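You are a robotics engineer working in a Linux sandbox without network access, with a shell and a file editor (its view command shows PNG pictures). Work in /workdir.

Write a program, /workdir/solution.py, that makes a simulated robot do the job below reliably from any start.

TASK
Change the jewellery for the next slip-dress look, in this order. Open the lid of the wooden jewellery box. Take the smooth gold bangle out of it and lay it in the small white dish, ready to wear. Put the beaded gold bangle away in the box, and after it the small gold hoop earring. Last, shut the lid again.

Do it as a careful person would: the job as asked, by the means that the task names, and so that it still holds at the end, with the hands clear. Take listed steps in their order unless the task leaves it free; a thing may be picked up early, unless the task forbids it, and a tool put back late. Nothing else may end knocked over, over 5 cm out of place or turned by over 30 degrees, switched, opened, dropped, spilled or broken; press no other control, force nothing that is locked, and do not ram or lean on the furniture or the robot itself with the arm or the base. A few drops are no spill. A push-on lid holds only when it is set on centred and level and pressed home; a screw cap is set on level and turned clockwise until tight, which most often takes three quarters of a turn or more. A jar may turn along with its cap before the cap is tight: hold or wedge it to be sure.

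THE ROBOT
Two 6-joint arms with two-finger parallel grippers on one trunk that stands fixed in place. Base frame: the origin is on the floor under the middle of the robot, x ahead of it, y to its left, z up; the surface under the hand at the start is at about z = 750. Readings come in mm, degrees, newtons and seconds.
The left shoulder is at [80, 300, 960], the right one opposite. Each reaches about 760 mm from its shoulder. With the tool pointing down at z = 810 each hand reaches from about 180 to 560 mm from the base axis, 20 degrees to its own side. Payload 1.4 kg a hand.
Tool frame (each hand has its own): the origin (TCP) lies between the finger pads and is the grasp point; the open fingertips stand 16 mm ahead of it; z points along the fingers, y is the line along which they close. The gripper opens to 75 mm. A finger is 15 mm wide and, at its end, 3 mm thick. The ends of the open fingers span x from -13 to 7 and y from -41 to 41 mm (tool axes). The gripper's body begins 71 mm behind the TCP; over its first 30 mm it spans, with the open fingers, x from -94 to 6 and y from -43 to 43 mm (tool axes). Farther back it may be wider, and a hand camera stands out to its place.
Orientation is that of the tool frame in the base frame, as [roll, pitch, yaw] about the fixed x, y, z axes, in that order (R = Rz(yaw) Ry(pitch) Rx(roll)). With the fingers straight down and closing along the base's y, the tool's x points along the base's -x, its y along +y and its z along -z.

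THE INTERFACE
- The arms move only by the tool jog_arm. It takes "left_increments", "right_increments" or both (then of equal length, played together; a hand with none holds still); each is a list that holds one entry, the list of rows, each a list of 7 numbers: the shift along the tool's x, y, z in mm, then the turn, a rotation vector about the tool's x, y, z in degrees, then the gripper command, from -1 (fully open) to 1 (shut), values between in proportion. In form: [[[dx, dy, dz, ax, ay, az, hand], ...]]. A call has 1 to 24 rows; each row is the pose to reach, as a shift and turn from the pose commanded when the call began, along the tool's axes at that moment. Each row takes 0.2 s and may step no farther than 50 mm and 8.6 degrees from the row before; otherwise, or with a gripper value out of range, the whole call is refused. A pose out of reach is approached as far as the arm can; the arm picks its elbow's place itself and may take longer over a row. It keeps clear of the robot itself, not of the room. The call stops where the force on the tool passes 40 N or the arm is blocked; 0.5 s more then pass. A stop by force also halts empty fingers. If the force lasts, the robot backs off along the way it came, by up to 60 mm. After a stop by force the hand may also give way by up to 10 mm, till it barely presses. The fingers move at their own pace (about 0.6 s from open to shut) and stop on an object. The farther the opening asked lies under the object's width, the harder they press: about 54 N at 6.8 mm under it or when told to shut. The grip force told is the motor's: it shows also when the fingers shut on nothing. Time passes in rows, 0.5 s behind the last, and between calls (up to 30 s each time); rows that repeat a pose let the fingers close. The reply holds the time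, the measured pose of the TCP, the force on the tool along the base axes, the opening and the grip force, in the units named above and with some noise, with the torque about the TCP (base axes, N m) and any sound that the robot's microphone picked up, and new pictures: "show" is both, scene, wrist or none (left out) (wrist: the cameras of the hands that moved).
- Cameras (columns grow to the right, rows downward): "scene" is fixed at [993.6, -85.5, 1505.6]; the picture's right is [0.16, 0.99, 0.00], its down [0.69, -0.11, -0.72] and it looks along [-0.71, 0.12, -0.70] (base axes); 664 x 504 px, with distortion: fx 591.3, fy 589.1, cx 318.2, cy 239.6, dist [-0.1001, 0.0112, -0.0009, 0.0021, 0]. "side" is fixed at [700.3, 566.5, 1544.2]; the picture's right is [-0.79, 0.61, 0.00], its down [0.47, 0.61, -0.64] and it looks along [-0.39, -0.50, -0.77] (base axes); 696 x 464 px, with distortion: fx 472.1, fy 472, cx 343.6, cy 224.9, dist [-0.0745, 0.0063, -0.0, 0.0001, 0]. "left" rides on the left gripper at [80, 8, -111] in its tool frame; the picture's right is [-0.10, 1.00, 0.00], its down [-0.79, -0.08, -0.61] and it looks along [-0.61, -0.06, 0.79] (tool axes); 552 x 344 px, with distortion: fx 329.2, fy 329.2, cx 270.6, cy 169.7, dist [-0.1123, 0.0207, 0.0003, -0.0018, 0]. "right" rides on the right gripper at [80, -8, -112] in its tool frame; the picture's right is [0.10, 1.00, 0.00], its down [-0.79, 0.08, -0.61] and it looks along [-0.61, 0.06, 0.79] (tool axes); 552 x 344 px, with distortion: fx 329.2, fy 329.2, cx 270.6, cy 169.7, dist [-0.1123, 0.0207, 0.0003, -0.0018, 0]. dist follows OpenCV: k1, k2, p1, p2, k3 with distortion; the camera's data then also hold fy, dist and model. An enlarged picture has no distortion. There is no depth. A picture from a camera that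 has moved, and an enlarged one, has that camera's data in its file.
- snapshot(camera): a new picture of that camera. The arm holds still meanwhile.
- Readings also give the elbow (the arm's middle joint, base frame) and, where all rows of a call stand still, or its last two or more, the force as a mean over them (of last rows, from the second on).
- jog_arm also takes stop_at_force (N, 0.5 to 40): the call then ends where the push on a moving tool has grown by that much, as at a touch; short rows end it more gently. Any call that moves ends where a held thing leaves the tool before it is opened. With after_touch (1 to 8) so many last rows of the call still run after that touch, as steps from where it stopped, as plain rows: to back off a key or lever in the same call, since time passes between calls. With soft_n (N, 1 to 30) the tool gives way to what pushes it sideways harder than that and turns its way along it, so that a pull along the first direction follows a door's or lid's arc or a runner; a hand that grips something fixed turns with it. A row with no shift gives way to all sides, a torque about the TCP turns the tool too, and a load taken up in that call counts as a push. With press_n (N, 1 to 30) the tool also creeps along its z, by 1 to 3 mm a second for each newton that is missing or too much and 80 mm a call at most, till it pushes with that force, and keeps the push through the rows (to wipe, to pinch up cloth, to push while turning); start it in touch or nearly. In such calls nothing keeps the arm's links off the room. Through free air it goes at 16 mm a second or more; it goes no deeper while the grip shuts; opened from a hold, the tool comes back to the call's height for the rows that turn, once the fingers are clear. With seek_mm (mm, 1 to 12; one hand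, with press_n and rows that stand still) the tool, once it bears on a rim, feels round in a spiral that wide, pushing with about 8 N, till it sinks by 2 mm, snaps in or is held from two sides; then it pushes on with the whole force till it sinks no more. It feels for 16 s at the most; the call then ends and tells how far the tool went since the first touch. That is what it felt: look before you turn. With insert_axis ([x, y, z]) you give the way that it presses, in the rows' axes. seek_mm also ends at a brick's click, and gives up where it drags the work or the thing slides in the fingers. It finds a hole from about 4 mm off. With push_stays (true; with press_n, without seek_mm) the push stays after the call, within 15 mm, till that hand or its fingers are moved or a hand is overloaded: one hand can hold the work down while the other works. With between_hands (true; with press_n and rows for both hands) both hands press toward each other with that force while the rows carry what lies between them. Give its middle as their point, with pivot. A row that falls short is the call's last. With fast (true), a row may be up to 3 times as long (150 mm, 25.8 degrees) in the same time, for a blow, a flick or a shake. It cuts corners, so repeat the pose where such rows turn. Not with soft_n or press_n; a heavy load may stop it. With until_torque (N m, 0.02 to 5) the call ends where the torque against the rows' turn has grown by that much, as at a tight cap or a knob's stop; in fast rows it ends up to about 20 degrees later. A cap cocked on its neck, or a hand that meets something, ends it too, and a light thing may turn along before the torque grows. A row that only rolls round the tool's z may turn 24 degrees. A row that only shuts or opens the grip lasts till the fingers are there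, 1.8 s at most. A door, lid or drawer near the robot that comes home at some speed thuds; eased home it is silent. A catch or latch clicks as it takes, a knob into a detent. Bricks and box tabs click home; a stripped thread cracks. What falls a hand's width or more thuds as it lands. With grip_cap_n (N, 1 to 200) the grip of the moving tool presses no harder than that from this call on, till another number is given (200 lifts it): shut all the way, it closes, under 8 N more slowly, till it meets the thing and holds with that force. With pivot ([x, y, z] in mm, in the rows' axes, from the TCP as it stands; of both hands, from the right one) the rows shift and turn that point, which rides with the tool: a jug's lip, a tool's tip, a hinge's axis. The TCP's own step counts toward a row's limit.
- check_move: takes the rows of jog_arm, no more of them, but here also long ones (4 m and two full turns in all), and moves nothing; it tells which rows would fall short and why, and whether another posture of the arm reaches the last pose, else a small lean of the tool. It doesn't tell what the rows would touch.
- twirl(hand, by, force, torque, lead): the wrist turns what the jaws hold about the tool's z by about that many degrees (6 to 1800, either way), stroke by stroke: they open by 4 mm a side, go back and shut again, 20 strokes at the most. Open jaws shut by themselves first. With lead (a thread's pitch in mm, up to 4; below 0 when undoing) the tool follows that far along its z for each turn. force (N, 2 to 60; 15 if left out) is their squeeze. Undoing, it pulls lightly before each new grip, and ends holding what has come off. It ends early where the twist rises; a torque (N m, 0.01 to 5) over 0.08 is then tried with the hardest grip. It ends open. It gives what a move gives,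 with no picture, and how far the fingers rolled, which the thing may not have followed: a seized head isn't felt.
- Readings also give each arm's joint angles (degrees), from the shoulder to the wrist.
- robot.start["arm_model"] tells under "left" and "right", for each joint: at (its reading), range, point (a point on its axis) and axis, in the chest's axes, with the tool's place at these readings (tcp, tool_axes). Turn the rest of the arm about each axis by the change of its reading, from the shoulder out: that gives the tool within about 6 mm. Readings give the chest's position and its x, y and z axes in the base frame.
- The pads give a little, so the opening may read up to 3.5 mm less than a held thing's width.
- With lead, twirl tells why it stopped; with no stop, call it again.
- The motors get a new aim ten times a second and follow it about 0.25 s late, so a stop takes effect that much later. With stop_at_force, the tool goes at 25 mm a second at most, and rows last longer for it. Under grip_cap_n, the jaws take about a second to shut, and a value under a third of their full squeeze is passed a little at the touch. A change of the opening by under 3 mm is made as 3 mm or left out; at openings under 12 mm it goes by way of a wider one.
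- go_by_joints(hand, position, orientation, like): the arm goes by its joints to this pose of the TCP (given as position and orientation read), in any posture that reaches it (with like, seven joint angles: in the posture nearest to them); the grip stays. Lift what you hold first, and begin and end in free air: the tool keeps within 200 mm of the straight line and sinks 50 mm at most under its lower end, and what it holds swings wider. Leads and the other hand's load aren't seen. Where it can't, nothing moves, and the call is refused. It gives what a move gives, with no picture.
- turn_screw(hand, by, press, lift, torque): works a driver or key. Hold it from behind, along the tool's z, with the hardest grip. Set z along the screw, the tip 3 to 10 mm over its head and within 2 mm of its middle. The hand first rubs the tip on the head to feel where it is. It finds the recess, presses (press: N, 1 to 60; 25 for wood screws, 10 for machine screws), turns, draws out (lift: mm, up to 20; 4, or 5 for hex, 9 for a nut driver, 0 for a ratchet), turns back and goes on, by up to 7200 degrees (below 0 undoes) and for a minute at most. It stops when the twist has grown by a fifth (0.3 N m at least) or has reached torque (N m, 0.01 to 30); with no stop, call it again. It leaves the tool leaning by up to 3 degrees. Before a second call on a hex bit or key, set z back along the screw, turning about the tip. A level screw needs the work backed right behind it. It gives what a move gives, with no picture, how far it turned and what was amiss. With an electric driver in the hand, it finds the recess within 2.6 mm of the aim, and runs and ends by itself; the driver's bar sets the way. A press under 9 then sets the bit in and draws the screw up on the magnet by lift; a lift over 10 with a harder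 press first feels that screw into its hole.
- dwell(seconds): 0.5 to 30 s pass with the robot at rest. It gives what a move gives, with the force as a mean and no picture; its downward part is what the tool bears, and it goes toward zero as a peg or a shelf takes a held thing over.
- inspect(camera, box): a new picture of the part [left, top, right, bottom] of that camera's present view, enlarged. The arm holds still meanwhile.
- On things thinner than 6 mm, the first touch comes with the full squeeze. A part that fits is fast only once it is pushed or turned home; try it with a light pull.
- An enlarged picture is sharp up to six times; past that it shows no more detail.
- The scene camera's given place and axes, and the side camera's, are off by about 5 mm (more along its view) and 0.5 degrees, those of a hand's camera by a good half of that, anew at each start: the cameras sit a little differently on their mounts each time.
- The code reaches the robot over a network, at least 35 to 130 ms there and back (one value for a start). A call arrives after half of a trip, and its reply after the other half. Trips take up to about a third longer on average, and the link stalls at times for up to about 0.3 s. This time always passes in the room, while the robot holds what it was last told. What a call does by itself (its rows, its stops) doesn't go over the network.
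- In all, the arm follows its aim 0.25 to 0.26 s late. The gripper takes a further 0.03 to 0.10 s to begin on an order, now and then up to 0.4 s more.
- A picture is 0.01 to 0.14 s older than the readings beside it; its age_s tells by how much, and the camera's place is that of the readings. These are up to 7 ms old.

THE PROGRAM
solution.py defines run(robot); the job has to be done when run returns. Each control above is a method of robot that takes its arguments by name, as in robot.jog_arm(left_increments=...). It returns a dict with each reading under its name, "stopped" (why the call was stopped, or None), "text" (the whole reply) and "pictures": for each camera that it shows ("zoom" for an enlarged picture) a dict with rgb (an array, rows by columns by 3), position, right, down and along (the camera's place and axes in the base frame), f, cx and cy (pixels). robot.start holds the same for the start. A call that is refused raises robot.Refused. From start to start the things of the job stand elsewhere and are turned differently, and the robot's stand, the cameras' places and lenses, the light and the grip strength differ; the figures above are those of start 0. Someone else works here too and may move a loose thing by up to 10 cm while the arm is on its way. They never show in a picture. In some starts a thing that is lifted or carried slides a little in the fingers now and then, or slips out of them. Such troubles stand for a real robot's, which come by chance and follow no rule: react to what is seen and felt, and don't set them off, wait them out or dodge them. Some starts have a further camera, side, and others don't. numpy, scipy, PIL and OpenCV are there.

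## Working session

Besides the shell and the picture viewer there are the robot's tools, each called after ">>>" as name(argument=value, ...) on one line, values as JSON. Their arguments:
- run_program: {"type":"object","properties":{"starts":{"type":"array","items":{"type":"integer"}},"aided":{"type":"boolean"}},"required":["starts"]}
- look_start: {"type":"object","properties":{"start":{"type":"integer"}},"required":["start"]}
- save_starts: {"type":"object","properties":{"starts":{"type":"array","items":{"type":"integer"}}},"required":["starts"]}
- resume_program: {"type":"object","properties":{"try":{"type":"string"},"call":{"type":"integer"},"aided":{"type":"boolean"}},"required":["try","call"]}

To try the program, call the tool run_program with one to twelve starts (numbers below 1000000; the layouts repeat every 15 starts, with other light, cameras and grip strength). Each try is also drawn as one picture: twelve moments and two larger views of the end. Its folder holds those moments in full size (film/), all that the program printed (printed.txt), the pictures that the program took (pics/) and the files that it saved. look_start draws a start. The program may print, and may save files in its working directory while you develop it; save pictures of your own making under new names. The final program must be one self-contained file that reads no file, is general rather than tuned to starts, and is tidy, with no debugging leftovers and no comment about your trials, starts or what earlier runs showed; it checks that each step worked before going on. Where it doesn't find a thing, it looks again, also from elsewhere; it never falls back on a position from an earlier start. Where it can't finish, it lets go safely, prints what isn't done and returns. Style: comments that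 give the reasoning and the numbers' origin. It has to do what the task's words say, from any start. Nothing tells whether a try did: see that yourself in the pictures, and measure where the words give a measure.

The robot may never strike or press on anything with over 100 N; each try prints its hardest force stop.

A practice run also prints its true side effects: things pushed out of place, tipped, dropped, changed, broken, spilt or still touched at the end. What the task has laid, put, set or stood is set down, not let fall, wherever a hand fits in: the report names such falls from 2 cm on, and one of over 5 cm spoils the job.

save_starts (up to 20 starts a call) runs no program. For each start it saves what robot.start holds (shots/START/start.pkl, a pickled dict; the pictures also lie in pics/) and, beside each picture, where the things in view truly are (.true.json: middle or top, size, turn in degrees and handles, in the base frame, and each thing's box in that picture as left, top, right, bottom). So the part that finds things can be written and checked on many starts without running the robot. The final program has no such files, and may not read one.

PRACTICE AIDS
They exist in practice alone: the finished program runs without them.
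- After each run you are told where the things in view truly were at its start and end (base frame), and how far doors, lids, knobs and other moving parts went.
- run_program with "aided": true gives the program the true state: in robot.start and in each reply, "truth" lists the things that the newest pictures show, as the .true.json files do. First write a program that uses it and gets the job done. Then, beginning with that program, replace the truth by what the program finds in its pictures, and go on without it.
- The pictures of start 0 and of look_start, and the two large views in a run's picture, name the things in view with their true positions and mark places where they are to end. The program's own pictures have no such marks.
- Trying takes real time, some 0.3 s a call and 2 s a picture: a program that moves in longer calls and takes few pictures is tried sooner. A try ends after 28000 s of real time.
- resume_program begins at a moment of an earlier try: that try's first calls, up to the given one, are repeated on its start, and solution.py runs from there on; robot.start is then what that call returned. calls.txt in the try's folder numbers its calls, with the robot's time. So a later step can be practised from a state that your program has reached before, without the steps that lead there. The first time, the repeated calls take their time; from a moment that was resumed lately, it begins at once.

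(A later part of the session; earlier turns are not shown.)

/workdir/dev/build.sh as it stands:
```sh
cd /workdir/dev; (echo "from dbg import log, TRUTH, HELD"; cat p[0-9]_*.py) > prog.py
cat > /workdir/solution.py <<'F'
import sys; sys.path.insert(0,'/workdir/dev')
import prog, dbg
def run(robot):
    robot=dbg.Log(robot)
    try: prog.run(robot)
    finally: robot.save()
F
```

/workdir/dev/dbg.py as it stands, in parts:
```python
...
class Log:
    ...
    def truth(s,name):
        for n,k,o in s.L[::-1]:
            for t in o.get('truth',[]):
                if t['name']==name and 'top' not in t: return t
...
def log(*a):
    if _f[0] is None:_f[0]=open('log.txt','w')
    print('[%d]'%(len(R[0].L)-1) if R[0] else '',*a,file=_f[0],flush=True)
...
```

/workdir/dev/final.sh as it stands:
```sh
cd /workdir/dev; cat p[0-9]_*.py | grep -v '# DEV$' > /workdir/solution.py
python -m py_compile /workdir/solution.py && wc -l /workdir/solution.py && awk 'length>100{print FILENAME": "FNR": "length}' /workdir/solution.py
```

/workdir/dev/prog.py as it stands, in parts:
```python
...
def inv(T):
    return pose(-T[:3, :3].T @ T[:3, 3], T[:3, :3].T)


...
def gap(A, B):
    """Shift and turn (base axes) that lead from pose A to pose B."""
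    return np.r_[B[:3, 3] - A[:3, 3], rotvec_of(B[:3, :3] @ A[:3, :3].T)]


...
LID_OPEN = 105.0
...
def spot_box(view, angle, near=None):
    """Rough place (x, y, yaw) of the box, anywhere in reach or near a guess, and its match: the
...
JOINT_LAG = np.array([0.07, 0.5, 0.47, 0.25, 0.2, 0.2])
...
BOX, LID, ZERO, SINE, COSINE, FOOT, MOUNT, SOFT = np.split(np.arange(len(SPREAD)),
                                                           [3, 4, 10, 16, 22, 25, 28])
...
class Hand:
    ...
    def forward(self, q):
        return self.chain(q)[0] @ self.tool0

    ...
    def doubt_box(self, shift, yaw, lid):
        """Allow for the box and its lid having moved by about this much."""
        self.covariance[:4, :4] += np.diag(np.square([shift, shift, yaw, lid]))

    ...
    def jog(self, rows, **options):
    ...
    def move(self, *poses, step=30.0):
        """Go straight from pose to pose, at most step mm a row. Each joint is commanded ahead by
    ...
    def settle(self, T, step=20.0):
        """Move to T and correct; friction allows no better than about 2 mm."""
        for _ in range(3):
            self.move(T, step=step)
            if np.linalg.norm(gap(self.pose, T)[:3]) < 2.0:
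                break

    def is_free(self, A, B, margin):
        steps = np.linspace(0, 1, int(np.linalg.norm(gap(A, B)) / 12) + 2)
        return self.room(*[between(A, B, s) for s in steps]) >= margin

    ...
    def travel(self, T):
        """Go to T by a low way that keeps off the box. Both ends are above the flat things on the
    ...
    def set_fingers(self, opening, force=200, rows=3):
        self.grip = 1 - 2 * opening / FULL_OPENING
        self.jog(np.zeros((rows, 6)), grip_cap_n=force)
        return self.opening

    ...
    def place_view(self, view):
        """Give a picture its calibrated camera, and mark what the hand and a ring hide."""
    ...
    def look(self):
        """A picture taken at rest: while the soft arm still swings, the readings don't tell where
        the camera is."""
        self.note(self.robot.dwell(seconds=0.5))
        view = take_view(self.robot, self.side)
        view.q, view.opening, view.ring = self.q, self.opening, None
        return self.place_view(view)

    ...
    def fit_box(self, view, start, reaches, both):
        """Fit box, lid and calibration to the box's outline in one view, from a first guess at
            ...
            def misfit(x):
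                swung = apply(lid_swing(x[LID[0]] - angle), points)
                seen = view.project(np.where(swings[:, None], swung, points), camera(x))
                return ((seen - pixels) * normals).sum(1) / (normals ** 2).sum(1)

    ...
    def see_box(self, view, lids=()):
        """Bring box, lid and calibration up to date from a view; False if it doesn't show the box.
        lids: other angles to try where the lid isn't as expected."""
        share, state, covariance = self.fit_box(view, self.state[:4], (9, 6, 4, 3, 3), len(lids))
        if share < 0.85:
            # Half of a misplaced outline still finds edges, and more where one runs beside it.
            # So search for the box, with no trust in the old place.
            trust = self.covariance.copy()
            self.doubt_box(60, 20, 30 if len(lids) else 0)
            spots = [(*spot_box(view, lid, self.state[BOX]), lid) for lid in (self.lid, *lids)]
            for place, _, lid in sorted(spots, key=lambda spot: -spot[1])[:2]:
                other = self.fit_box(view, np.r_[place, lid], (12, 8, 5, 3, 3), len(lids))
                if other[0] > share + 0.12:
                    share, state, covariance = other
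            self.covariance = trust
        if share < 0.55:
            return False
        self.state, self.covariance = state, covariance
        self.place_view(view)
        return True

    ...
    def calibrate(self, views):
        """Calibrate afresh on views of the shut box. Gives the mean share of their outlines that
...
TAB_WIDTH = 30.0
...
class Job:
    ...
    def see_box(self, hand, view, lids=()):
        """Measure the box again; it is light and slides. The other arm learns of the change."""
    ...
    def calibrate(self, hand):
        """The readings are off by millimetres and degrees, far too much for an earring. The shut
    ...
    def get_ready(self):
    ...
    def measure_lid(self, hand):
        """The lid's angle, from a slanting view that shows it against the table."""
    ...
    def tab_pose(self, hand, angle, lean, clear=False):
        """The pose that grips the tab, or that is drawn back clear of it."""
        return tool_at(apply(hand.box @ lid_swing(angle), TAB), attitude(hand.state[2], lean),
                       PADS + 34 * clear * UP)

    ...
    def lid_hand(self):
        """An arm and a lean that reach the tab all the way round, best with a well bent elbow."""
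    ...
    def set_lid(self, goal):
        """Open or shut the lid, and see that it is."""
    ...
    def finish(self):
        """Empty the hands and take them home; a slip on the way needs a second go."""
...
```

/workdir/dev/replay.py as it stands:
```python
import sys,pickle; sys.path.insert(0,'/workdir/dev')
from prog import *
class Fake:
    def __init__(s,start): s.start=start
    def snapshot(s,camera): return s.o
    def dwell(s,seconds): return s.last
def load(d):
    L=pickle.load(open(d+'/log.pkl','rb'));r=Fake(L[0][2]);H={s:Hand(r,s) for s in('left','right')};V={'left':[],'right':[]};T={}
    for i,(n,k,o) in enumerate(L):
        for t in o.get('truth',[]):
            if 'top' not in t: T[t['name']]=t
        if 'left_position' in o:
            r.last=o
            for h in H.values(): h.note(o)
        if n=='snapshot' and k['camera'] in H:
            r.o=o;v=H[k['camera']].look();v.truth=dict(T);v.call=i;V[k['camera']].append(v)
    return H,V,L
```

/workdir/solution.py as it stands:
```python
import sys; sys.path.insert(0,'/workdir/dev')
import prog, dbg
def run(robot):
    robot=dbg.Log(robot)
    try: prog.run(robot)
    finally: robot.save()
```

>>> run_program(starts=[66008,72003,67507], aided=true)

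```text
start 66008: the program ran to its end; ended at 325 s after 187 calls; force stops 0; side effects: none; picture: runs/049_start66008/film.png
truly, at the start (base frame, mm): jewellery box lid middle [479.0, -10.0, 804.0], turned to -0.0 degrees (shut 0.0, open 105.0); trinket dish top [407.0, 155.0, 754.0], turned -149.0 degrees; beaded bangle middle [565.0, 342.0, 755.0], turned -55.0 degrees; hoop earring middle [589.0, -186.0, 752.0], turned 22.0 degrees; notebook cover middle [440.0, -373.0, 757.0], turned to 0.0 degrees (shut 178.0, open 0.0); trinket dish middle [407.0, 155.0, 759.0], turned -149.0 degrees; green pen middle [463.0, -464.0, 763.0], turned -1.0 degrees; ribbon marker middle [305.0, -446.0, 733.0]; open notebook middle [440.0, -525.0, 755.0], turned 0.0 degrees; jewellery box middle [480.0, -10.0, 775.0], turned 0.0 degrees; scented candle middle [718.0, 347.0, 806.0], turned -40.0 degrees; soft leather tie belt middle [757.0, -312.0, 768.0], its own corners [[744.0, -328.0, 779.0], [769.0, -297.0, 776.0], [762.0, -293.0, 754.0], [737.0, -323.0, 754.0]], 8% lying open; spiral notepad middle [713.0, 134.0, 754.0], turned -55.0 degrees; scented candle middle [762.0, 442.0, 806.0], turned 0.0 degrees; round tray middle [775.0, 388.0, 757.0], turned 0.0 degrees; scented candle middle [815.0, 368.0, 800.0], turned -75.0 degrees
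truly, at the end (base frame, mm): jewellery box lid middle [496.0, -7.0, 804.0], turned to -0.0 degrees (shut 0.0, open 105.0); plain bangle middle [406.0, 155.0, 758.0], turned -2.0 degrees; trinket dish top [407.0, 155.0, 754.0], turned -150.0 degrees; beaded bangle middle [490.0, 14.0, 761.0], turned -70.0 degrees; jewellery box top [497.0, -7.0, 756.0], turned 0.0 degrees; hoop earring middle [487.0, -51.0, 758.0], turned -4.0 degrees; notebook cover middle [440.0, -373.0, 757.0], turned to 0.0 degrees (shut 178.0, open 0.0); ribbon marker middle [305.0, -446.0, 733.0]; trinket dish middle [407.0, 155.0, 759.0], turned -150.0 degrees; green pen middle [463.0, -464.0, 763.0], turned -1.0 degrees; open notebook middle [440.0, -525.0, 755.0], turned 0.0 degrees; jewellery box middle [497.0, -7.0, 775.0], turned 0.0 degrees; scented candle middle [718.0, 347.0, 806.0], turned -40.0 degrees; soft leather tie belt middle [757.0, -312.0, 768.0], its own corners [[744.0, -328.0, 779.0], [769.0, -297.0, 776.0], [762.0, -293.0, 754.0], [737.0, -323.0, 754.0]], 8% lying open
truly, parts that move: jewellery box lid turns from 0 (shut) to 105 (open) degrees: -0 at the start, -0 to 100.8 on the way, -0 at the end; notebook cover turns from 178 (shut) to 0 (open) degrees: 0 at the start, 0 to 0 on the way, 0 at the end

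start 72003: the program ran to its end; ended at 264 s after 169 calls; force stops 0; side effects: none; picture: runs/049_start72003/film.png
truly, at the start (base frame, mm): jewellery box lid middle [479.0, -10.0, 804.0], turned to -0.0 degrees (shut 0.0, open 105.0); trinket dish top [439.0, 145.0, 754.0], turned 4.0 degrees; beaded bangle middle [410.0, 299.0, 755.0], turned 33.0 degrees; hoop earring middle [387.0, -201.0, 752.0], turned -95.0 degrees; notebook cover middle [440.0, -373.0, 757.0], turned to 0.0 degrees (shut 178.0, open 0.0); trinket dish middle [439.0, 145.0, 759.0], turned 4.0 degrees; green pen middle [463.0, -464.0, 763.0], turned -1.0 degrees; open notebook middle [440.0, -525.0, 755.0], turned 0.0 degrees; jewellery box middle [480.0, -10.0, 775.0], turned 0.0 degrees; scented candle middle [718.0, 347.0, 806.0], turned -40.0 degrees; soft leather tie belt middle [757.0, -312.0, 768.0], its own corners [[744.0, -328.0, 779.0], [769.0, -297.0, 776.0], [762.0, -293.0, 754.0], [737.0, -323.0, 754.0]], 8% lying open; spiral notepad middle [713.0, 134.0, 754.0], turned -55.0 degrees; scented candle middle [762.0, 442.0, 806.0], turned 0.0 degrees; round tray middle [775.0, 388.0, 757.0], turned 0.0 degrees; scented candle middle [815.0, 368.0, 800.0], turned -75.0 degrees
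truly, at the end (base frame, mm): jewellery box lid middle [479.0, -8.0, 804.0], turned to -0.0 degrees (shut 0.0, open 105.0); plain bangle middle [438.0, 151.0, 759.0], turned -43.0 degrees; trinket dish top [441.0, 149.0, 754.0], turned 4.0 degrees; beaded bangle middle [472.0, 13.0, 761.0], turned 18.0 degrees; jewellery box top [480.0, -8.0, 756.0], turned 1.0 degrees; hoop earring middle [470.0, -50.0, 758.0], turned -112.0 degrees; notebook cover middle [440.0, -373.0, 757.0], turned to 0.0 degrees (shut 178.0, open 0.0); ribbon marker middle [305.0, -446.0, 733.0]; trinket dish middle [441.0, 149.0, 759.0], turned 4.0 degrees; green pen middle [463.0, -464.0, 763.0], turned -1.0 degrees; open notebook middle [440.0, -525.0, 755.0], turned 0.0 degrees; jewellery box middle [480.0, -8.0, 775.0], turned 1.0 degrees; scented candle middle [718.0, 347.0, 806.0], turned -40.0 degrees; spiral notepad middle [713.0, 134.0, 754.0], turned -55.0 degrees; soft leather tie belt middle [757.0, -312.0, 768.0], its own corners [[744.0, -328.0, 779.0], [769.0, -297.0, 776.0], [762.0, -293.0, 754.0], [737.0, -323.0, 754.0]], 8% lying open
truly, parts that move: jewellery box lid turns from 0 (shut) to 105 (open) degrees: -0 at the start, -0 to 105 on the way, -0 at the end; notebook cover turns from 178 (shut) to 0 (open) degrees: 0 at the start, 0 to 0 on the way, 0 at the end

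start 67507: the program ran to its end; ended at 364 s after 225 calls; force stops 0; side effects: none; picture: runs/049_start67507/film.png
truly, at the start (base frame, mm): jewellery box lid middle [479.0, -60.0, 804.0], turned to -0.0 degrees (shut 0.0, open 105.0); trinket dish top [522.0, 150.0, 754.0], turned 154.0 degrees; beaded bangle middle [445.0, 343.0, 755.0], turned -54.0 degrees; hoop earring middle [589.0, -160.0, 752.0], turned 29.0 degrees; notebook cover middle [440.0, -423.0, 757.0], turned to 0.0 degrees (shut 178.0, open 0.0); trinket dish middle [522.0, 150.0, 759.0], turned 154.0 degrees; green pen middle [463.0, -514.0, 763.0], turned -1.0 degrees; jewellery box middle [480.0, -60.0, 775.0], turned 0.0 degrees; open notebook middle [440.0, -575.0, 755.0], turned 0.0 degrees; scented candle middle [718.0, 297.0, 806.0], turned -40.0 degrees; soft leather tie belt middle [757.0, -362.0, 768.0], its own corners [[744.0, -378.0, 779.0], [769.0, -347.0, 776.0], [762.0, -343.0, 754.0], [737.0, -373.0, 754.0]], 8% lying open; scented candle middle [762.0, 392.0, 806.0], turned 0.0 degrees; round tray middle [775.0, 338.0, 757.0], turned 0.0 degrees; spiral notepad middle [713.0, 84.0, 754.0], turned -55.0 degrees; scented candle middle [815.0, 318.0, 800.0], turned -75.0 degrees
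truly, at the end (base frame, mm): jewellery box lid middle [486.0, -53.0, 804.0], turned to -0.0 degrees (shut 0.0, open 105.0); plain bangle middle [516.0, 151.0, 759.0], turned 3.0 degrees; trinket dish top [522.0, 149.0, 754.0], turned 153.0 degrees; beaded bangle middle [481.0, -31.0, 761.0], turned -75.0 degrees; jewellery box top [487.0, -53.0, 756.0], turned 1.0 degrees; hoop earring middle [479.0, -100.0, 758.0], turned 123.0 degrees; notebook cover middle [440.0, -423.0, 757.0], turned to 0.0 degrees (shut 178.0, open 0.0); ribbon marker middle [305.0, -496.0, 733.0]; trinket dish middle [522.0, 149.0, 759.0], turned 153.0 degrees; green pen middle [463.0, -514.0, 763.0], turned -1.0 degrees; jewellery box middle [487.0, -53.0, 775.0], turned 1.0 degrees; open notebook middle [440.0, -575.0, 755.0], turned 0.0 degrees; scented candle middle [718.0, 297.0, 806.0], turned -40.0 degrees; scented candle middle [762.0, 392.0, 806.0], turned 0.0 degrees
truly, parts that move: jewellery box lid turns from 0 (shut) to 105 (open) degrees: -0 at the start, -0 to 104.8 on the way, -0 at the end; notebook cover turns from 178 (shut) to 0 (open) degrees: 0 at the start, 0 to 0 on the way, 0 at the end
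Trying again: the box isn't seen where it was
```

```bash
cd /workdir && sh dev/final.sh; for s in 66008 72003 67507; do echo == $s; grep "tab\|swung\|lid" runs/049_start$s/log.txt | cut -c1-170; done; echo; cat runs/0[2-4]*/log.txt 2>/dev/null | grep "\] tab " | python -c "
import sys,re,numpy as np
R=[[float(x) for x in re.findall(r'-?\d+\.?\d*(?:e-?\d+)?',l.split('tab')[1])] for l in sys.stdin]
a=np.array([r[:4] for r in R if len(r)>=4]);print(len(a));print('width',np.percentile(a[:,0],[0,5,50,95,100]).round(1));print('xz',np.percentile(np.hypot(a[:,1],a[:,3]),[5,50,75,90,95,100]).round(1));print('refused',((np.hypot(a[:,1],a[:,3])>=5.5)|(abs(a[:,0]-30)>=4)).sum())"; cat dev/t_tab.py | head -30
```

```text
1620 /workdir/solution.py
== 66008
[57] tab 29.7 [-1.8 -2.  -3.7  0.   0.6  0.2]
[59] swung 29.7 [105.6]
[75] tab 0.0 [-1.5 -1.2 -2.7 -0.1  0.1 -0.2]
[75] swung 0.0 [-1.2]
[178] tab 29.7 [-2.  -2.9 -2.5 -0.4  0.9  0.4]
[180] swung 29.7 [0.5]
== 72003
[55] tab 29.8 [ 0.   0.3 -0.2 -0.3 -0.3  0. ]
[57] swung 29.8 [104.6]
[160] tab 29.8 [ 1.4 -0.2 -0.1 -0.1 -0.1  0. ]
[162] swung 29.8 [1.1]
== 67507
[93] tab 29.6 [ 1.4  1.3  0.4 -0.  -0.4 -0.2]
[95] swung 29.6 [105.5]
[202] tab 30.0 [ 0.  -0.7 -6.3 -0.4  0.6 -0.1]
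[202] swung 30.0 [104.7]
[216] tab 30.0 [-0.8 -1.  -4.1 -0.3  0.6  0. ]
[218] swung 30.0 [0.6]

134
width [ 0.  29.5 29.8 30.  30. ]
xz [ 0.6  2.1  3.3  5.4  5.9 23.8]
refused 11
import sys; sys.path.insert(0,'/workdir/dev')
from replay import *
import dbg,glob,re
for d in sorted(glob.glob('runs/01[69]*')):
    H,V,L=load(d)
    lines=open(d+'/log.txt').read().split('\n')
    tabs=[int(l[1:l.index(']')]) for l in lines if '] tab' in l]
    for c in tabs[:1]:
        side='right' if 'right_increments' in L[c][1] else 'left'
        h=H[side];vs=V[side];b=vs[0].truth['jewellery box'];h.state[BOX]=b['centre'][:2]+[0];h.find_mount(vs[:6])
        for v in vs[:6]: h.see_box(h.place_view(v))
        v=[v for v in vs if v.call<c][-1];h.doubt_box(2,1,2);h.see_box(h.place_view(v))
        out=[]
        for i in list(range(v.call+1,c+1)):
            h.note(L[i][2]);out.append(apply(inv(h.box)@h.pose,PADS)-TAB)
        bx=lambda i:np.array([t for t in L[i][2]['truth'] if t['name']=='jewellery box' and 'top' not in t][0]['centre'])
        print(d[5:],side,*out,bx(c)-bx(c-1),bx(c+2)-bx(c))
```

```bash
cd /workdir && sed -n '/^\[5[5-9]\]\|^\[6[0-9]\]\|^\[7[0-9]\]/p' runs/049_start66008/log.txt | cut -c1-150; cat > dev/t_tab2.py <<'E'
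import glob,re,pickle,os,numpy as np
np.set_printoptions(precision=1,suppress=True,linewidth=200)
R=[]
for d in sorted(glob.glob('/workdir/runs/0[2-4]*')):
    if not os.path.exists(d+'/log.txt') or not os.path.exists(d+'/log.pkl'): continue
    T=open(d+'/log.txt').read();L=None
    for m in re.finditer(r'\[(\d+)\] tab (\S+) \[(.*?)\]\n\[(\d+)\] swung (\S+) \[(.*?)\]',T):
        L=L or pickle.load(open(d+'/log.pkl','rb'))
        if 'truth' not in L[0][2]: break
        c,w,g,c2=int(m[1]),float(m[2]),np.array(m[3].split(),float),int(m[4])
        def tr(i,n,way):
            while 0<=i<len(L):
                for t in L[i][2].get('truth',[]):
                    if t['name']==n and 'top' not in t: return t
                i+=way
        a,b=tr(c,'jewellery box',-1),tr(c2,'jewellery box',1);l0,l1=tr(c,'jewellery box lid',-1),tr(c2,'jewellery box lid',1)
        if not(a and b and l0 and l1): continue
        R.append((d[14:],w,*g[:3],c2>c,l0['now'],l1['now'],*(np.array(b['centre'])-a['centre'])[:2]))
pickle.dump(R,open('/tmp/tab.pkl','wb'))
for name,sel in(('open',lambda r:r[6]<10),('shut',lambda r:r[6]>90)):
    A=np.array([r[1:] for r in R if sel(r) and r[5]],float);print(name,len(A),'slide x pct',np.percentile(A[:,7],[0,10,50,90,100]),'corr gapx %.2f gapz %.2f'%(np.corrcoef(A[:,1],A[:,7])[0,1],np.corrcoef(A[:,3],A[:,7])[0,1]))
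    for lo,hi in((-9,-3),(-3,-1.5),(-1.5,0),(0,1.5),(1.5,9)):
        s=(A[:,3]>=lo)&(A[:,3]<hi)
        if s.any(): print('   gap z',lo,hi,s.sum(),'slide',np.sort(A[s,7])[[0,s.sum()//2,-1]],'lid',np.sort(A[s,6])[[0,-1]])
print([(r[0],r[1],r[2],r[4],round(r[6])) for r in R if not r[5]])
E
python dev/t_tab2.py
```

```text
[57] tab 29.7 [-1.8 -2.  -3.7  0.   0.6  0.2]
[59] swung 29.7 [105.6]
[65]    box True [489.6  -0.4   0.4 -41.3] [  18.7    4.4    0.5 -146.9] (0.7272727272727273, 178, 55) 100.6
[68]    box True [491.7   0.3  -0.  -47. ] [ 2.1  0.7 -0.4 -5.7] (0.975, 227, 80) 100.6
[72]    box False [491.7   0.3  -0.  -47. ] [0. 0. 0. 0.] (0.5266666666666666, 150, 72) 100.6
[75] tab 0.0 [-1.5 -1.2 -2.7 -0.1  0.1 -0.2]
[75] swung 0.0 [-1.2]
open 68 slide x pct [-3.   0.   2.   6.3 17. ] corr gapx -0.49 gapz -0.59
   gap z -9 -3 1 slide [17. 17. 17.] lid [100.5 100.5]
   gap z -3 -1.5 7 slide [2. 6. 8.] lid [103.4 105. ]
   gap z -1.5 0 23 slide [ 1.  3. 15.] lid [101.1 105. ]
   gap z 0 1.5 30 slide [-3.  1.  9.] lid [101.2 105. ]
   gap z 1.5 9 7 slide [0. 2. 5.] lid [105. 105.]
shut 54 slide x pct [-8.  -4.7 -2.   0.   1. ] corr gapx -0.52 gapz 0.15
   gap z -9 -3 10 slide [-8. -2.  1.] lid [-0.   0.1]
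   gap z -3 -1.5 9 slide [-7. -1.  0.] lid [-0. -0.]
   gap z -1.5 0 10 slide [-4. -2.  0.] lid [-0.   0.1]
   gap z 0 1.5 10 slide [-6. -2.  0.] lid [-0. -0.]
   gap z 1.5 9 15 slide [-5. -1.  0.] lid [-0. -0.]
[('021_start40417', 29.6, np.float64(1.5), np.float64(7.2), 105), ('022_start28', 29.9, np.float64(-0.9), np.float64(-6.5), 105), ('027_start36', 29.8, np.float64(-0.6), np.float64(-5.5), 105), ('027_start36', 29.8, np.float64(1.0), np.float64(-5.4), 105), ('027_start36', 29.8, np.float64(0.2), np.float64(-5.5), 105), ('031_start52', 29.8, np.float64(-2.0), np.float64(-5.4), 103), ('034_start2401', 0.0, np.float64(15.3), np.float64(18.2), 0), ('040_start700208', 0.0, np.float64(3.6), np.float64(9.0), 105), ('040_start700208', 29.6, np.float64(-2.7), np.float64(8.0), 104), ('046_start48004', 29.8, np.float64(-0.7), np.float64(-6.1), 104), ('049_start66008', 0.0, np.float64(-1.5), np.float64(-2.7), 101), ('049_start67507', 30.0, np.float64(0.0), np.float64(-6.3), 104)]
```

```bash
cd /workdir && cat > dev/t_tab3.py <<'E'
import glob,re,pickle,os,numpy as np
np.set_printoptions(precision=1,suppress=True,linewidth=200)
for d in ['021_start40417','022_start28','027_start36','031_start52','040_start700208','046_start48004','049_start67507','049_start66008']:
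    d='/workdir/runs/'+d;T=open(d+'/log.txt').read();L=pickle.load(open(d+'/log.pkl','rb'))
    for m in re.finditer(r'\[(\d+)\] tab (\S+) \[(.*?)\]\n',T):
        c,w,g=int(m[1]),float(m[2]),np.array(m[3].split(),float)
        if np.hypot(g[0],g[2])<4 or w<20: continue
        s='right' if 'right_increments' in L[c][1] else 'left';end=np.array(L[c][2][s+'_position']);i=c;out=[]
        while L[i][0]=='jog_arm':
            out.append(('%d'%len(L[i][1][s+'_increments'][0]),(np.array(L[i][2][s+'_position'])-end+g[:3])[[0,2]]));i-=1
        print(d[14:],s,end.round(),*['%s:%s'%o for o in out[::-1]],'F',np.array(L[c][2][s+'_contact_force']))
E
python dev/t_tab3.py
cat > dev/t_lid.py <<'E'
import sys; sys.path.insert(0,'/workdir/dev')
from replay import *
import prog; prog.log=lambda *a:None
H,V,L=load('/workdir/runs/049_start66008');h=H['right'];vs=V['right'];b=vs[0].truth['jewellery box'];h.state[BOX]=b['centre'][:2]+[0];print(h.calibrate(vs[:6]),[v.call for v in vs])
v=[v for v in vs if v.call<57][-1];h.doubt_box(2,1,2);print(h.see_box(h.place_view(v)),h.state[:4])
h.state[LID]=105.6
v=[v for v in vs if v.call==65][0];h.doubt_box(2,1,5);h.place_view(v);cv2.imwrite('/tmp/m.png',v.rgb[...,::-1])
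s=h.fit_box(v,h.state[:4],(9,6,4,3,3),8);print('first',s[0],s[1][:4]);h.doubt_box(60,20,30)
for lid in (h.lid,*range(0,106,15)):
    p,m=spot_box(v,lid,h.state[BOX]);s=h.fit_box(v,np.r_[p,lid],(12,8,5,3,3),8);print(lid,p,round(m,2),round(s[0],2),s[1] is not None and s[1][:4])
E
python dev/t_lid.py
```

```text
021_start40417 right [578. -56. 944.] 5:[-0.5 -0.2] 2:[-0.6 -5.5] 2:[0.7 1.7] 8:[1.5 7.2] F [-3.9 -2.4  0. ]
022_start28 right [576. -58. 932.] 5:[-2.2  0.8] 2:[0.9 1.3] 2:[-1.5 -6.2] 8:[-0.9 -6.5] F [2.4 1.6 0.8]
027_start36 right [576. -56. 936.] 5:[-0.3  3. ] 2:[ 0.5 -1.6] 8:[-0.6 -5.5] F [1.2 0.9 1.8]
027_start36 right [578. -54. 936.] 5:[-1.1  0.2] 8:[ 1.  -5.4] F [-4.8 -3.1 -1. ]
027_start36 right [578. -53. 936.] 5:[-1.5 -1.7] 2:[1.5 2.4] 2:[ 0.2 -0.8] 8:[ 0.2 -5.5] F [-4.9 -3.3 -0.5]
031_start52 right [580. -55. 932.] 5:[-0.5  1.4] 2:[ 1.9 -2.7] 2:[-1.5 -5.6] 8:[-2.  -5.4] F [ 0.9  0.4 -0.4]
040_start700208 right [570.  -1. 956.] 5:[1.9 2.8] 2:[ 1.8 -6. ] 2:[-2.7  5.4] 8:[-2.7  8. ] F [-0.9  0.  -0.1]
040_start700208 right [568.  -1. 944.] 5:[-1.2 -0.9] 2:[-0.6 -1.6] 8:[-1.5 -3.9] F [2.8 2.6 0.7]
046_start48004 right [577. -51. 937.] 5:[-3.2 -1.2] 2:[1.6 1.9] 2:[ 0.3 -6.8] 8:[-0.7 -6.1] F [-0.2  0.3 -0.7]
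049_start67507 right [580. -52. 932.] 6:[0.2 3.3] 2:[-0.9 -1.2] 8:[ 0.  -6.3] F [-4.9 -2.3  0.4]
049_start67507 right [581. -52. 933.] 5:[-0.1  3.3] 2:[-0.3 -2.2] 2:[ 0.7 -5.4] 8:[-0.8 -4.1] F [2.5 0.9 0.1]
049_start66008 right [395.  -0. 818.] 5:[-1.7 -1.4] 2:[0.8 1.1] 2:[-1.2 -3. ] 8:[-1.8 -3.7] F [0.6 2.9 0.1]
0.9237503569493842 [23, 26, 29, 32, 35, 38, 43, 53, 65, 68, 72, 81, 141, 145, 155, 167, 170, 174, 186]
True [471.5  -5.5  -0.3   0.7]
first 0.375 [474.6  -3.6  -0.4 110.9]
105.0 [487.6  -2.4  -0.5] 1.22 0.96 [489.6  -1.8   0.1 101.4]
0 [491.   -5.3   0.3] 1.31 0.14 [489.8  -1.8   0.1  -6.7]
15 [491.2  -1.8  -0.1] 1.23 0.66 [490.2  -1.2   0.3 -38.8]
30 [490.8  -3.2   0.1] 1.18 0.72 [490.3  -1.    0.2 -40.5]
45 [491.   -1.7  -1.2] 1.3 0.72 [490.2  -1.    0.2 -40.5]
60 [490.4  -3.6  -1.1] 1.26 0.96 [489.6  -1.8   0.1 101.4]
75 [491.1  -1.2  -0.9] 1.29 0.96 [489.6  -1.8   0.1 101.4]
90 [489.6  -3.   -2.1] 1.27 0.96 [489.6  -1.8   0.1 101.4]
105 [487.6  -2.4  -0.5] 1.22 0.96 [489.6  -1.8   0.1 101.4]
```

View /tmp/m.png

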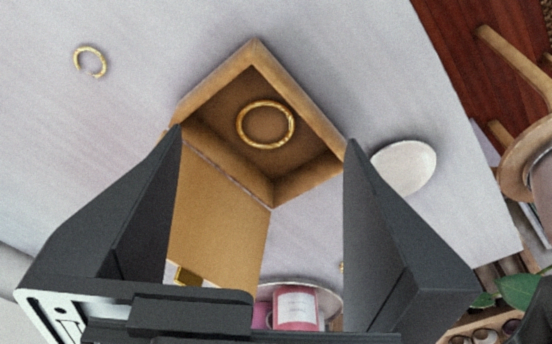

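```bash
cd /workdir && cat > dev/t_tab4.py <<'E'
import glob,re,pickle,os,sys,numpy as np
np.set_printoptions(precision=1,suppress=True,linewidth=200)
R=[]
for d in sorted(glob.glob('/workdir/runs/'+(sys.argv[1] if len(sys.argv)>1 else '0[2-4]')+'*')):
    if not os.path.exists(d+'/log.txt') or not os.path.exists(d+'/log.pkl'): continue
    T=open(d+'/log.txt').read();L=None
    for m in re.finditer(r'\[(\d+)\] tab (\S+) \[(.*?)\]\n',T):
        L=L or pickle.load(open(d+'/log.pkl','rb'))
        c,w,g=int(m[1]),float(m[2]),np.array(m[3].split(),float)
        if w<20: continue
        s='right' if 'right_increments' in L[c][1] else 'left';end=np.array(L[c][2][s+'_position']);i=c;out=[]
        while L[i][0]=='jog_arm': out.append((np.array(L[i][2][s+'_position'])-end+g[:3]));i-=1
        out=out[::-1];R.append((end[2]>880,len(out)-1,out[0],out[-2],out[-1]))
e=lambda v:np.hypot(v[0],v[2]);P=lambda x:np.percentile(x,[50,75,90,100]) if len(x) else None
for shut in(0,1):
    r=[x for x in R if x[0]==shut];print('shut' if shut else 'open',len(r),'first',P([e(x[2]) for x in r]),'mean',np.mean([x[2] for x in r],0),'sd',np.std([x[2] for x in r],0))
    for n in(1,2,3,4):
        q=[x for x in r if x[1]==n]
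        if q: print('  moves',n,len(q),'first',P([e(x[2]) for x in q]),'last',P([e(x[3]) for x in q]),'gripped',P([e(x[4]) for x in q]),'drift',P([e(x[4]-x[3]) for x in q]))
E
python dev/t_tab4.py; grep -n -A22 "def see_box(self, view" dev/p4_hand.py | grep -n DEV; grep -n -B1 -A6 "agrees = found" dev/p4_hand.py
```

```text
open 68 first [1.3 2.  2.6 3.9] mean [-0.1  0.6  0.5] sd [1.  1.3 1.3]
  moves 1 38 first [0.9 1.3 1.5 1.7] last [0.9 1.3 1.5 1.7] gripped [1.5 2.5 3.1 3.5] drift [1.7 2.1 2.8 3.3]
  moves 2 22 first [2.2 2.5 2.8 3.8] last [0.9 1.1 1.3 1.6] gripped [1.4 1.9 2.9 3.1] drift [0.9 1.4 2.1 2.5]
  moves 3 8 first [2.1 2.9 3.3 3.9] last [1.4 2.5 3.  3.2] gripped [2.5 3.2 4.  4.1] drift [0.9 1.7 2.2 2.7]
shut 63 first [2.1 2.9 3.5 7.6] mean [-1.1  2.   0.4] sd [1.5 1.4 2. ]
  moves 1 8 first [1.1 1.4 1.5 1.5] last [1.1 1.4 1.5 1.5] gripped [2.6 3.6 5.  5.5] drift [2.8 3.6 4.9 6. ]
  moves 2 26 first [2.1 2.9 3.3 6.4] last [1.1 1.6 1.7 1.8] gripped [2.4 3.4 5.1 6.3] drift [1.7 2.4 4.2 5.2]
  moves 3 29 first [2.4 3.3 5.2 7.6] last [3.1 5.4 6.  6.8] gripped [3.7 5.4 6.2 8.4] drift [1.6 2.6 5.1 5.9]
381-                x = x - np.linalg.solve(H, J.T @ (weight * r) + stiffness @ (x - prior))
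382:        agrees = found & (np.abs(misfit(x)) < 1.2)
383-        parts = (swings, ~swings) if both else (swings | ~swings,)
384-        share = min(np.average(agrees[p], weights=counts[p]) for p in parts if p.sum() >= 12)
385-        view.fit = (share, len(agrees), swings.sum(), x[n:], pixels, agrees)  # DEV
386-        return share, x[:n], np.linalg.inv(H)[:n, :n]
387-
388-    def see_box(self, view, lids=()):
```

```bash
cd /workdir/dev && sed -n 388,412p p4_hand.py && python - <<'E'
def sub(p,old,new):
    s=open(p).read();assert s.count(old)==1,(p,old,s.count(old));open(p,'w').write(s.replace(old,new))
sub('p4_hand.py','''        agrees = found & (np.abs(misfit(x)) < 1.2)
''','''        if not -10 < x[LID[0]] < LID_OPEN + 10:  # past its stops, a lid can hide in the box's outline
            return 0.0, None, None
        agrees = found & (np.abs(misfit(x)) < 1.2)
''')
sub('p4_hand.py','''            spots = [(*spot_box(view, lid, self.state[BOX]), lid) for lid in (self.lid, *lids)]
            for place, _, lid in sorted(spots, key=lambda spot: -spot[1])[:2]:
                other = self.fit_box(view, np.r_[place, lid], (12, 8, 5, 3, 3), len(lids))
                if other[0] > share + 0.12:
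                    share, state, covariance = other
''','''            starts = [np.r_[spot_box(view, lid, self.state[BOX])[0], lid]
                      for lid in (self.lid, *lids)]
            other = max((self.fit_box(view, start, (12, 8, 5, 3, 3), len(lids)) for start in starts),
                        key=lambda fit: fit[0])
            if other[0] > share + 0.12:
                share, state, covariance = other
''')
sub('p4_hand.py','''    def is_free(self, A, B, margin):
''','''    def relax(self):
        """Take back the lead that made up for friction. Held there, the joints would creep on by
        that much, which is 5 mm at the hand."""
        commanded = self.forward(self.q + JOINT_LAG * self.way)
        self.way = np.zeros(6)
        self.jog([gap(np.eye(4), inv(commanded) @ self.forward(self.q))])

    def is_free(self, A, B, margin):
''')
E
sh build.sh; cat > /workdir/solution.py <<'F'
import sys; sys.path.insert(0,'/workdir/dev')
import prog, dbg
from prog import *
def trial(job, hand, lean, way):
    job.measure_lid(hand)
    hand.set_fingers(TAB_WIDTH + 25)
    hand.travel(job.tab_pose(hand, hand.lid, lean, clear=True))
    job.see_box(hand, hand.look())
    T = job.tab_pose(hand, hand.lid, lean); E=[]
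    e = lambda: E.append(gap(T, hand.pose)[[0, 2]].round(1).tolist())
    if way == 'settle': hand.settle(T, step=10); e()
    if way == 'move': hand.move(T, step=10); e()
    if way == 'relax': hand.move(T, step=10); e(); hand.relax(); e()
    if way == 'relax2':
        for _ in range(3):
            hand.move(T, step=10); e(); hand.relax(); e()
            if np.hypot(*E[-1]) < 2.5: break
    hand.set_fingers(0, force=10, rows=8); e()
    dbg.log('TRY', round(hand.lid), way, E)
    hand.set_fingers(TAB_WIDTH + 25)
    hand.move(job.tab_pose(hand, hand.lid, lean, clear=True), step=12)
def run(robot):
    robot=dbg.Log(robot); job=Job(robot); job.get_ready()
    hand, lean = job.lid_hand()
    for _ in range(2):
        for way in ('settle','move','relax','relax2'): trial(job, hand, lean, way)
    job.set_lid(LID_OPEN)
    for _ in range(4):
        for way in ('settle','move','relax','relax2'): trial(job, hand, lean, way)
    job.set_lid(0); job.finish()
F
```

```text
    def see_box(self, view, lids=()):
        """Bring box, lid and calibration up to date from a view; False if it doesn't show the box.
        lids: other angles to try where the lid isn't as expected."""
        share, state, covariance = self.fit_box(view, self.state[:4], (9, 6, 4, 3, 3), len(lids))
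        if share < 0.85:
            # Half of a misplaced outline still finds edges, and more where one runs beside it.
            # So search for the box, with no trust in the old place.
            trust = self.covariance.copy()
            self.doubt_box(60, 20, 30 if len(lids) else 0)
            spots = [(*spot_box(view, lid, self.state[BOX]), lid) for lid in (self.lid, *lids)]
            for place, _, lid in sorted(spots, key=lambda spot: -spot[1])[:2]:
                other = self.fit_box(view, np.r_[place, lid], (12, 8, 5, 3, 3), len(lids))
                if other[0] > share + 0.12:
                    share, state, covariance = other
            self.covariance = trust
        if share < 0.55:
            return False
        self.state, self.covariance = state, covariance
        self.place_view(view)
        return True

    def forget(self, box):
        """Drop the calibration, and take the box to stand about at (x, y, yaw)."""
        self.state, self.covariance = np.zeros(len(SPREAD)), np.diag(SPREAD ** 2.0)
        self.state[BOX] = box
```

>>> run_program(starts=[66008,67507,36,700208], aided=true)

```text
start 66008: the program crashed; ended at 528 s after 319 calls; force stops 1, the hardest at 49 N; side effects: jewellery box is still touched; picture: runs/050_start66008/film.png
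truly, at the start (base frame, mm): jewellery box lid middle [479.0, -10.0, 804.0], turned to -0.0 degrees (shut 0.0, open 105.0); trinket dish top [407.0, 155.0, 754.0], turned -149.0 degrees; beaded bangle middle [565.0, 342.0, 755.0], turned -55.0 degrees; hoop earring middle [589.0, -186.0, 752.0], turned 22.0 degrees; notebook cover middle [440.0, -373.0, 757.0], turned to 0.0 degrees (shut 178.0, open 0.0); trinket dish middle [407.0, 155.0, 759.0], turned -149.0 degrees; green pen middle [463.0, -464.0, 763.0], turned -1.0 degrees; ribbon marker middle [305.0, -446.0, 733.0]; open notebook middle [440.0, -525.0, 755.0], turned 0.0 degrees; jewellery box middle [480.0, -10.0, 775.0], turned 0.0 degrees; scented candle middle [718.0, 347.0, 806.0], turned -40.0 degrees; soft leather tie belt middle [757.0, -312.0, 768.0], its own corners [[744.0, -328.0, 779.0], [769.0, -297.0, 776.0], [762.0, -293.0, 754.0], [737.0, -323.0, 754.0]], 8% lying open; spiral notepad middle [713.0, 134.0, 754.0], turned -55.0 degrees; scented candle middle [762.0, 442.0, 806.0], turned 0.0 degrees; round tray middle [775.0, 388.0, 757.0], turned 0.0 degrees; scented candle middle [815.0, 368.0, 800.0], turned -75.0 degrees
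truly, at the end (base frame, mm): jewellery box lid middle [567.0, -7.0, 859.0], turned to 104.5 degrees (shut 0.0, open 105.0); plain bangle middle [489.0, -3.0, 759.0], turned -3.0 degrees; trinket dish top [407.0, 155.0, 754.0], turned -149.0 degrees; beaded bangle middle [565.0, 342.0, 755.0], turned -55.0 degrees; jewellery box top [488.0, -1.0, 756.0], turned -4.0 degrees; hoop earring middle [589.0, -186.0, 752.0], turned 22.0 degrees; jewellery box middle [488.0, -1.0, 775.0], turned -4.0 degrees; trinket dish middle [407.0, 155.0, 759.0], turned -149.0 degrees; spiral notepad middle [713.0, 134.0, 754.0], turned -55.0 degrees; notebook cover middle [440.0, -373.0, 757.0], turned to 0.0 degrees (shut 178.0, open 0.0); soft leather tie belt middle [757.0, -312.0, 768.0], its own corners [[744.0, -328.0, 779.0], [769.0, -297.0, 776.0], [762.0, -293.0, 754.0], [737.0, -323.0, 754.0]], 8% lying open; green pen middle [463.0, -464.0, 763.0], turned -1.0 degrees; scented candle middle [718.0, 347.0, 806.0], turned -40.0 degrees; ribbon marker middle [305.0, -446.0, 733.0]
truly, parts that move: jewellery box lid turns from 0 (shut) to 105 (open) degrees: -0 at the start, -0 to 105 on the way, 104.5 at the end; notebook cover turns from 178 (shut) to 0 (open) degrees: 0 at the start, 0 to 0 on the way, 0 at the end
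Traceback (most recent call last):
  File "solution.py", line 29, in run
    for way in ('settle','move','relax','relax2'): trial(job, hand, lean, way)
                                                   ~~~~~^^^^^^^^^^^^^^^^^^^^^^
  File "solution.py", line 5, in trial
    job.measure_lid(hand)
    ~~~~~~~~~~~~~~~^^^^^^
  File "/workdir/dev/prog.py", line 1148, in measure_lid
    view = self.go_and_look(hand, apply(hand.box, [10, 0, 55]), distance,
  File "/workdir/dev/prog.py", line 1087, in go_and_look
    self.use(hand).travel(T)
    ~~~~~~~~~~~~~~~~~~~~~^^^
  File "/workdir/dev/prog.py", line 800, in travel
    return self.move(T, step=step)
           ~~~~~~~~~^^^^^^^^^^^^^^
  File "/workdir/dev/prog.py", line 763, in move
    self.jog(rows[1:] + rows[-1:])
    ~~~~~~~~^^^^^^^^^^^^^^^^^^^^^^
  File "/workdir/dev/prog.py", line 735, in jog
    raise Setback("the %s arm was stopped: %s" % (self.side, self.stopped))
prog.Setback: the right arm was stopped: stopped in row 10 (right hand): the force on the tool passed its limit at 49 N (the readings are from after the stop); the commanded pose is now the measured one

start 67507: the program ran to its end; ended at 567 s after 357 calls; force stops 0; side effects: none; picture: runs/050_start67507/film.png
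truly, at the start (base frame, mm): jewellery box lid middle [479.0, -60.0, 804.0], turned to -0.0 degrees (shut 0.0, open 105.0); trinket dish top [522.0, 150.0, 754.0], turned 154.0 degrees; beaded bangle middle [445.0, 343.0, 755.0], turned -54.0 degrees; hoop earring middle [589.0, -160.0, 752.0], turned 29.0 degrees; notebook cover middle [440.0, -423.0, 757.0], turned to 0.0 degrees (shut 178.0, open 0.0); trinket dish middle [522.0, 150.0, 759.0], turned 154.0 degrees; green pen middle [463.0, -514.0, 763.0], turned -1.0 degrees; jewellery box middle [480.0, -60.0, 775.0], turned 0.0 degrees; open notebook middle [440.0, -575.0, 755.0], turned 0.0 degrees; scented candle middle [718.0, 297.0, 806.0], turned -40.0 degrees; soft leather tie belt middle [757.0, -362.0, 768.0], its own corners [[744.0, -378.0, 779.0], [769.0, -347.0, 776.0], [762.0, -343.0, 754.0], [737.0, -373.0, 754.0]], 8% lying open; scented candle middle [762.0, 392.0, 806.0], turned 0.0 degrees; round tray middle [775.0, 338.0, 757.0], turned 0.0 degrees; spiral notepad middle [713.0, 84.0, 754.0], turned -55.0 degrees; scented candle middle [815.0, 318.0, 800.0], turned -75.0 degrees
truly, at the end (base frame, mm): jewellery box lid middle [489.0, -43.0, 804.0], turned to -0.0 degrees (shut 0.0, open 105.0); trinket dish top [522.0, 150.0, 754.0], turned 154.0 degrees; beaded bangle middle [445.0, 343.0, 755.0], turned -54.0 degrees; hoop earring middle [589.0, -160.0, 752.0], turned 29.0 degrees; notebook cover middle [440.0, -423.0, 757.0], turned to 0.0 degrees (shut 178.0, open 0.0); ribbon marker middle [305.0, -496.0, 733.0]; trinket dish middle [522.0, 150.0, 759.0], turned 154.0 degrees; green pen middle [463.0, -514.0, 763.0], turned -1.0 degrees; open notebook middle [440.0, -575.0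, 755.0], turned 0.0 degrees; jewellery box middle [490.0, -43.0, 775.0], turned 6.0 degrees; scented candle middle [718.0, 297.0, 806.0], turned -40.0 degrees; scented candle middle [762.0, 392.0, 806.0], turned 0.0 degrees
truly, parts that move: jewellery box lid turns from 0 (shut) to 105 (open) degrees: -0 at the start, -0 to 105 on the way, -0 at the end; notebook cover turns from 178 (shut) to 0 (open) degrees: 0 at the start, 0 to 0 on the way, 0 at the end

start 36: the program ran to its end; ended at 575 s after 361 calls; force stops 0; side effects: none; picture: runs/050_start36/film.png
truly, at the start (base frame, mm): jewellery box lid middle [479.0, -60.0, 804.0], turned to -0.0 degrees (shut 0.0, open 105.0); trinket dish top [489.0, 116.0, 754.0], turned -83.0 degrees; beaded bangle middle [419.0, 256.0, 755.0], turned -89.0 degrees; hoop earring middle [515.0, -261.0, 752.0], turned 55.0 degrees; notebook cover middle [440.0, -423.0, 757.0], turned to 0.0 degrees (shut 178.0, open 0.0); trinket dish middle [489.0, 116.0, 759.0], turned -83.0 degrees; green pen middle [463.0, -514.0, 763.0], turned -1.0 degrees; ribbon marker middle [305.0, -496.0, 733.0]; jewellery box middle [480.0, -60.0, 775.0], turned 0.0 degrees; open notebook middle [440.0, -575.0, 755.0], turned 0.0 degrees; scented candle middle [718.0, 297.0, 806.0], turned -40.0 degrees; soft leather tie belt middle [757.0, -362.0, 768.0], its own corners [[744.0, -378.0, 779.0], [769.0, -347.0, 776.0], [762.0, -343.0, 754.0], [737.0, -373.0, 754.0]], 8% lying open; round tray middle [775.0, 338.0, 757.0], turned 0.0 degrees; spiral notepad middle [713.0, 84.0, 754.0], turned -55.0 degrees; scented candle middle [815.0, 318.0, 800.0], turned -75.0 degrees
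truly, at the end (base frame, mm): jewellery box lid middle [500.0, -36.0, 804.0], turned to -0.0 degrees (shut 0.0, open 105.0); trinket dish top [489.0, 116.0, 754.0], turned -83.0 degrees; beaded bangle middle [419.0, 256.0, 755.0], turned -89.0 degrees; hoop earring middle [515.0, -261.0, 752.0], turned 55.0 degrees; notebook cover middle [440.0, -423.0, 757.0], turned to 0.0 degrees (shut 178.0, open 0.0); ribbon marker middle [305.0, -496.0, 733.0]; green pen middle [463.0, -514.0, 763.0], turned -1.0 degrees; trinket dish middle [489.0, 116.0, 759.0], turned -83.0 degrees; open notebook middle [440.0, -575.0, 755.0], turned 0.0 degrees; jewellery box middle [501.0, -36.0, 775.0], turned 9.0 degrees; scented candle middle [718.0, 297.0, 806.0], turned -40.0 degrees; soft leather tie belt middle [757.0, -362.0, 768.0], its own corners [[744.0, -378.0, 779.0], [769.0, -347.0, 776.0], [762.0, -343.0, 754.0], [737.0, -373.0, 754.0]], 8% lying open
truly, parts that move: jewellery box lid turns from 0 (shut) to 105 (open) degrees: -0 at the start, -0 to 105 on the way, -0 at the end; notebook cover turns from 178 (shut) to 0 (open) degrees: 0 at the start, 0 to 0 on the way, 0 at the end

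start 700208: the program ran to its end; ended at 610 s after 379 calls; force stops 0; side effects: none; picture: runs/050_start700208/film.png
truly, at the start (base frame, mm): jewellery box lid middle [479.0, -10.0, 804.0], turned to -0.0 degrees (shut 0.0, open 105.0); trinket dish top [407.0, 155.0, 754.0], turned -149.0 degrees; beaded bangle middle [565.0, 342.0, 755.0], turned -55.0 degrees; hoop earring middle [589.0, -186.0, 752.0], turned 22.0 degrees; notebook cover middle [440.0, -373.0, 757.0], turned to 0.0 degrees (shut 178.0, open 0.0); trinket dish middle [407.0, 155.0, 759.0], turned -149.0 degrees; green pen middle [463.0, -464.0, 763.0], turned -1.0 degrees; ribbon marker middle [305.0, -446.0, 733.0]; open notebook middle [440.0, -525.0, 755.0], turned 0.0 degrees; jewellery box middle [480.0, -10.0, 775.0], turned 0.0 degrees; scented candle middle [718.0, 347.0, 806.0], turned -40.0 degrees; soft leather tie belt middle [757.0, -312.0, 768.0], its own corners [[744.0, -328.0, 779.0], [769.0, -297.0, 776.0], [762.0, -293.0, 754.0], [737.0, -323.0, 754.0]], 8% lying open; spiral notepad middle [713.0, 134.0, 754.0], turned -55.0 degrees; scented candle middle [762.0, 442.0, 806.0], turned 0.0 degrees; round tray middle [775.0, 388.0, 757.0], turned 0.0 degrees; scented candle middle [815.0, 368.0, 800.0], turned -75.0 degrees
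truly, at the end (base frame, mm): jewellery box lid middle [500.0, -2.0, 804.0], turned to -0.0 degrees (shut 0.0, open 105.0); plain bangle middle [501.0, -5.0, 759.0], turned -3.0 degrees; trinket dish top [407.0, 155.0, 754.0], turned -149.0 degrees; beaded bangle middle [565.0, 342.0, 755.0], turned -55.0 degrees; jewellery box top [501.0, -2.0, 756.0], turned -4.0 degrees; hoop earring middle [589.0, -186.0, 752.0], turned 22.0 degrees; notebook cover middle [440.0, -373.0, 757.0], turned to 0.0 degrees (shut 178.0, open 0.0); ribbon marker middle [305.0, -446.0, 733.0]; trinket dish middle [407.0, 155.0, 759.0], turned -149.0 degrees; green pen middle [463.0, -464.0, 763.0], turned -1.0 degrees; open notebook middle [440.0, -525.0, 755.0], turned 0.0 degrees; jewellery box middle [501.0, -2.0, 775.0], turned -4.0 degrees; scented candle middle [718.0, 347.0, 806.0], turned -40.0 degrees; soft leather tie belt middle [757.0, -312.0, 768.0], its own corners [[744.0, -328.0, 779.0], [769.0, -297.0, 776.0], [762.0, -293.0, 754.0], [737.0, -323.0, 754.0]], 8% lying open
truly, parts that move: jewellery box lid turns from 0 (shut) to 105 (open) degrees: -0 at the start, -0 to 105 on the way, -0 at the end; notebook cover turns from 178 (shut) to 0 (open) degrees: 0 at the start, 0 to 0 on the way, 0 at the end
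```

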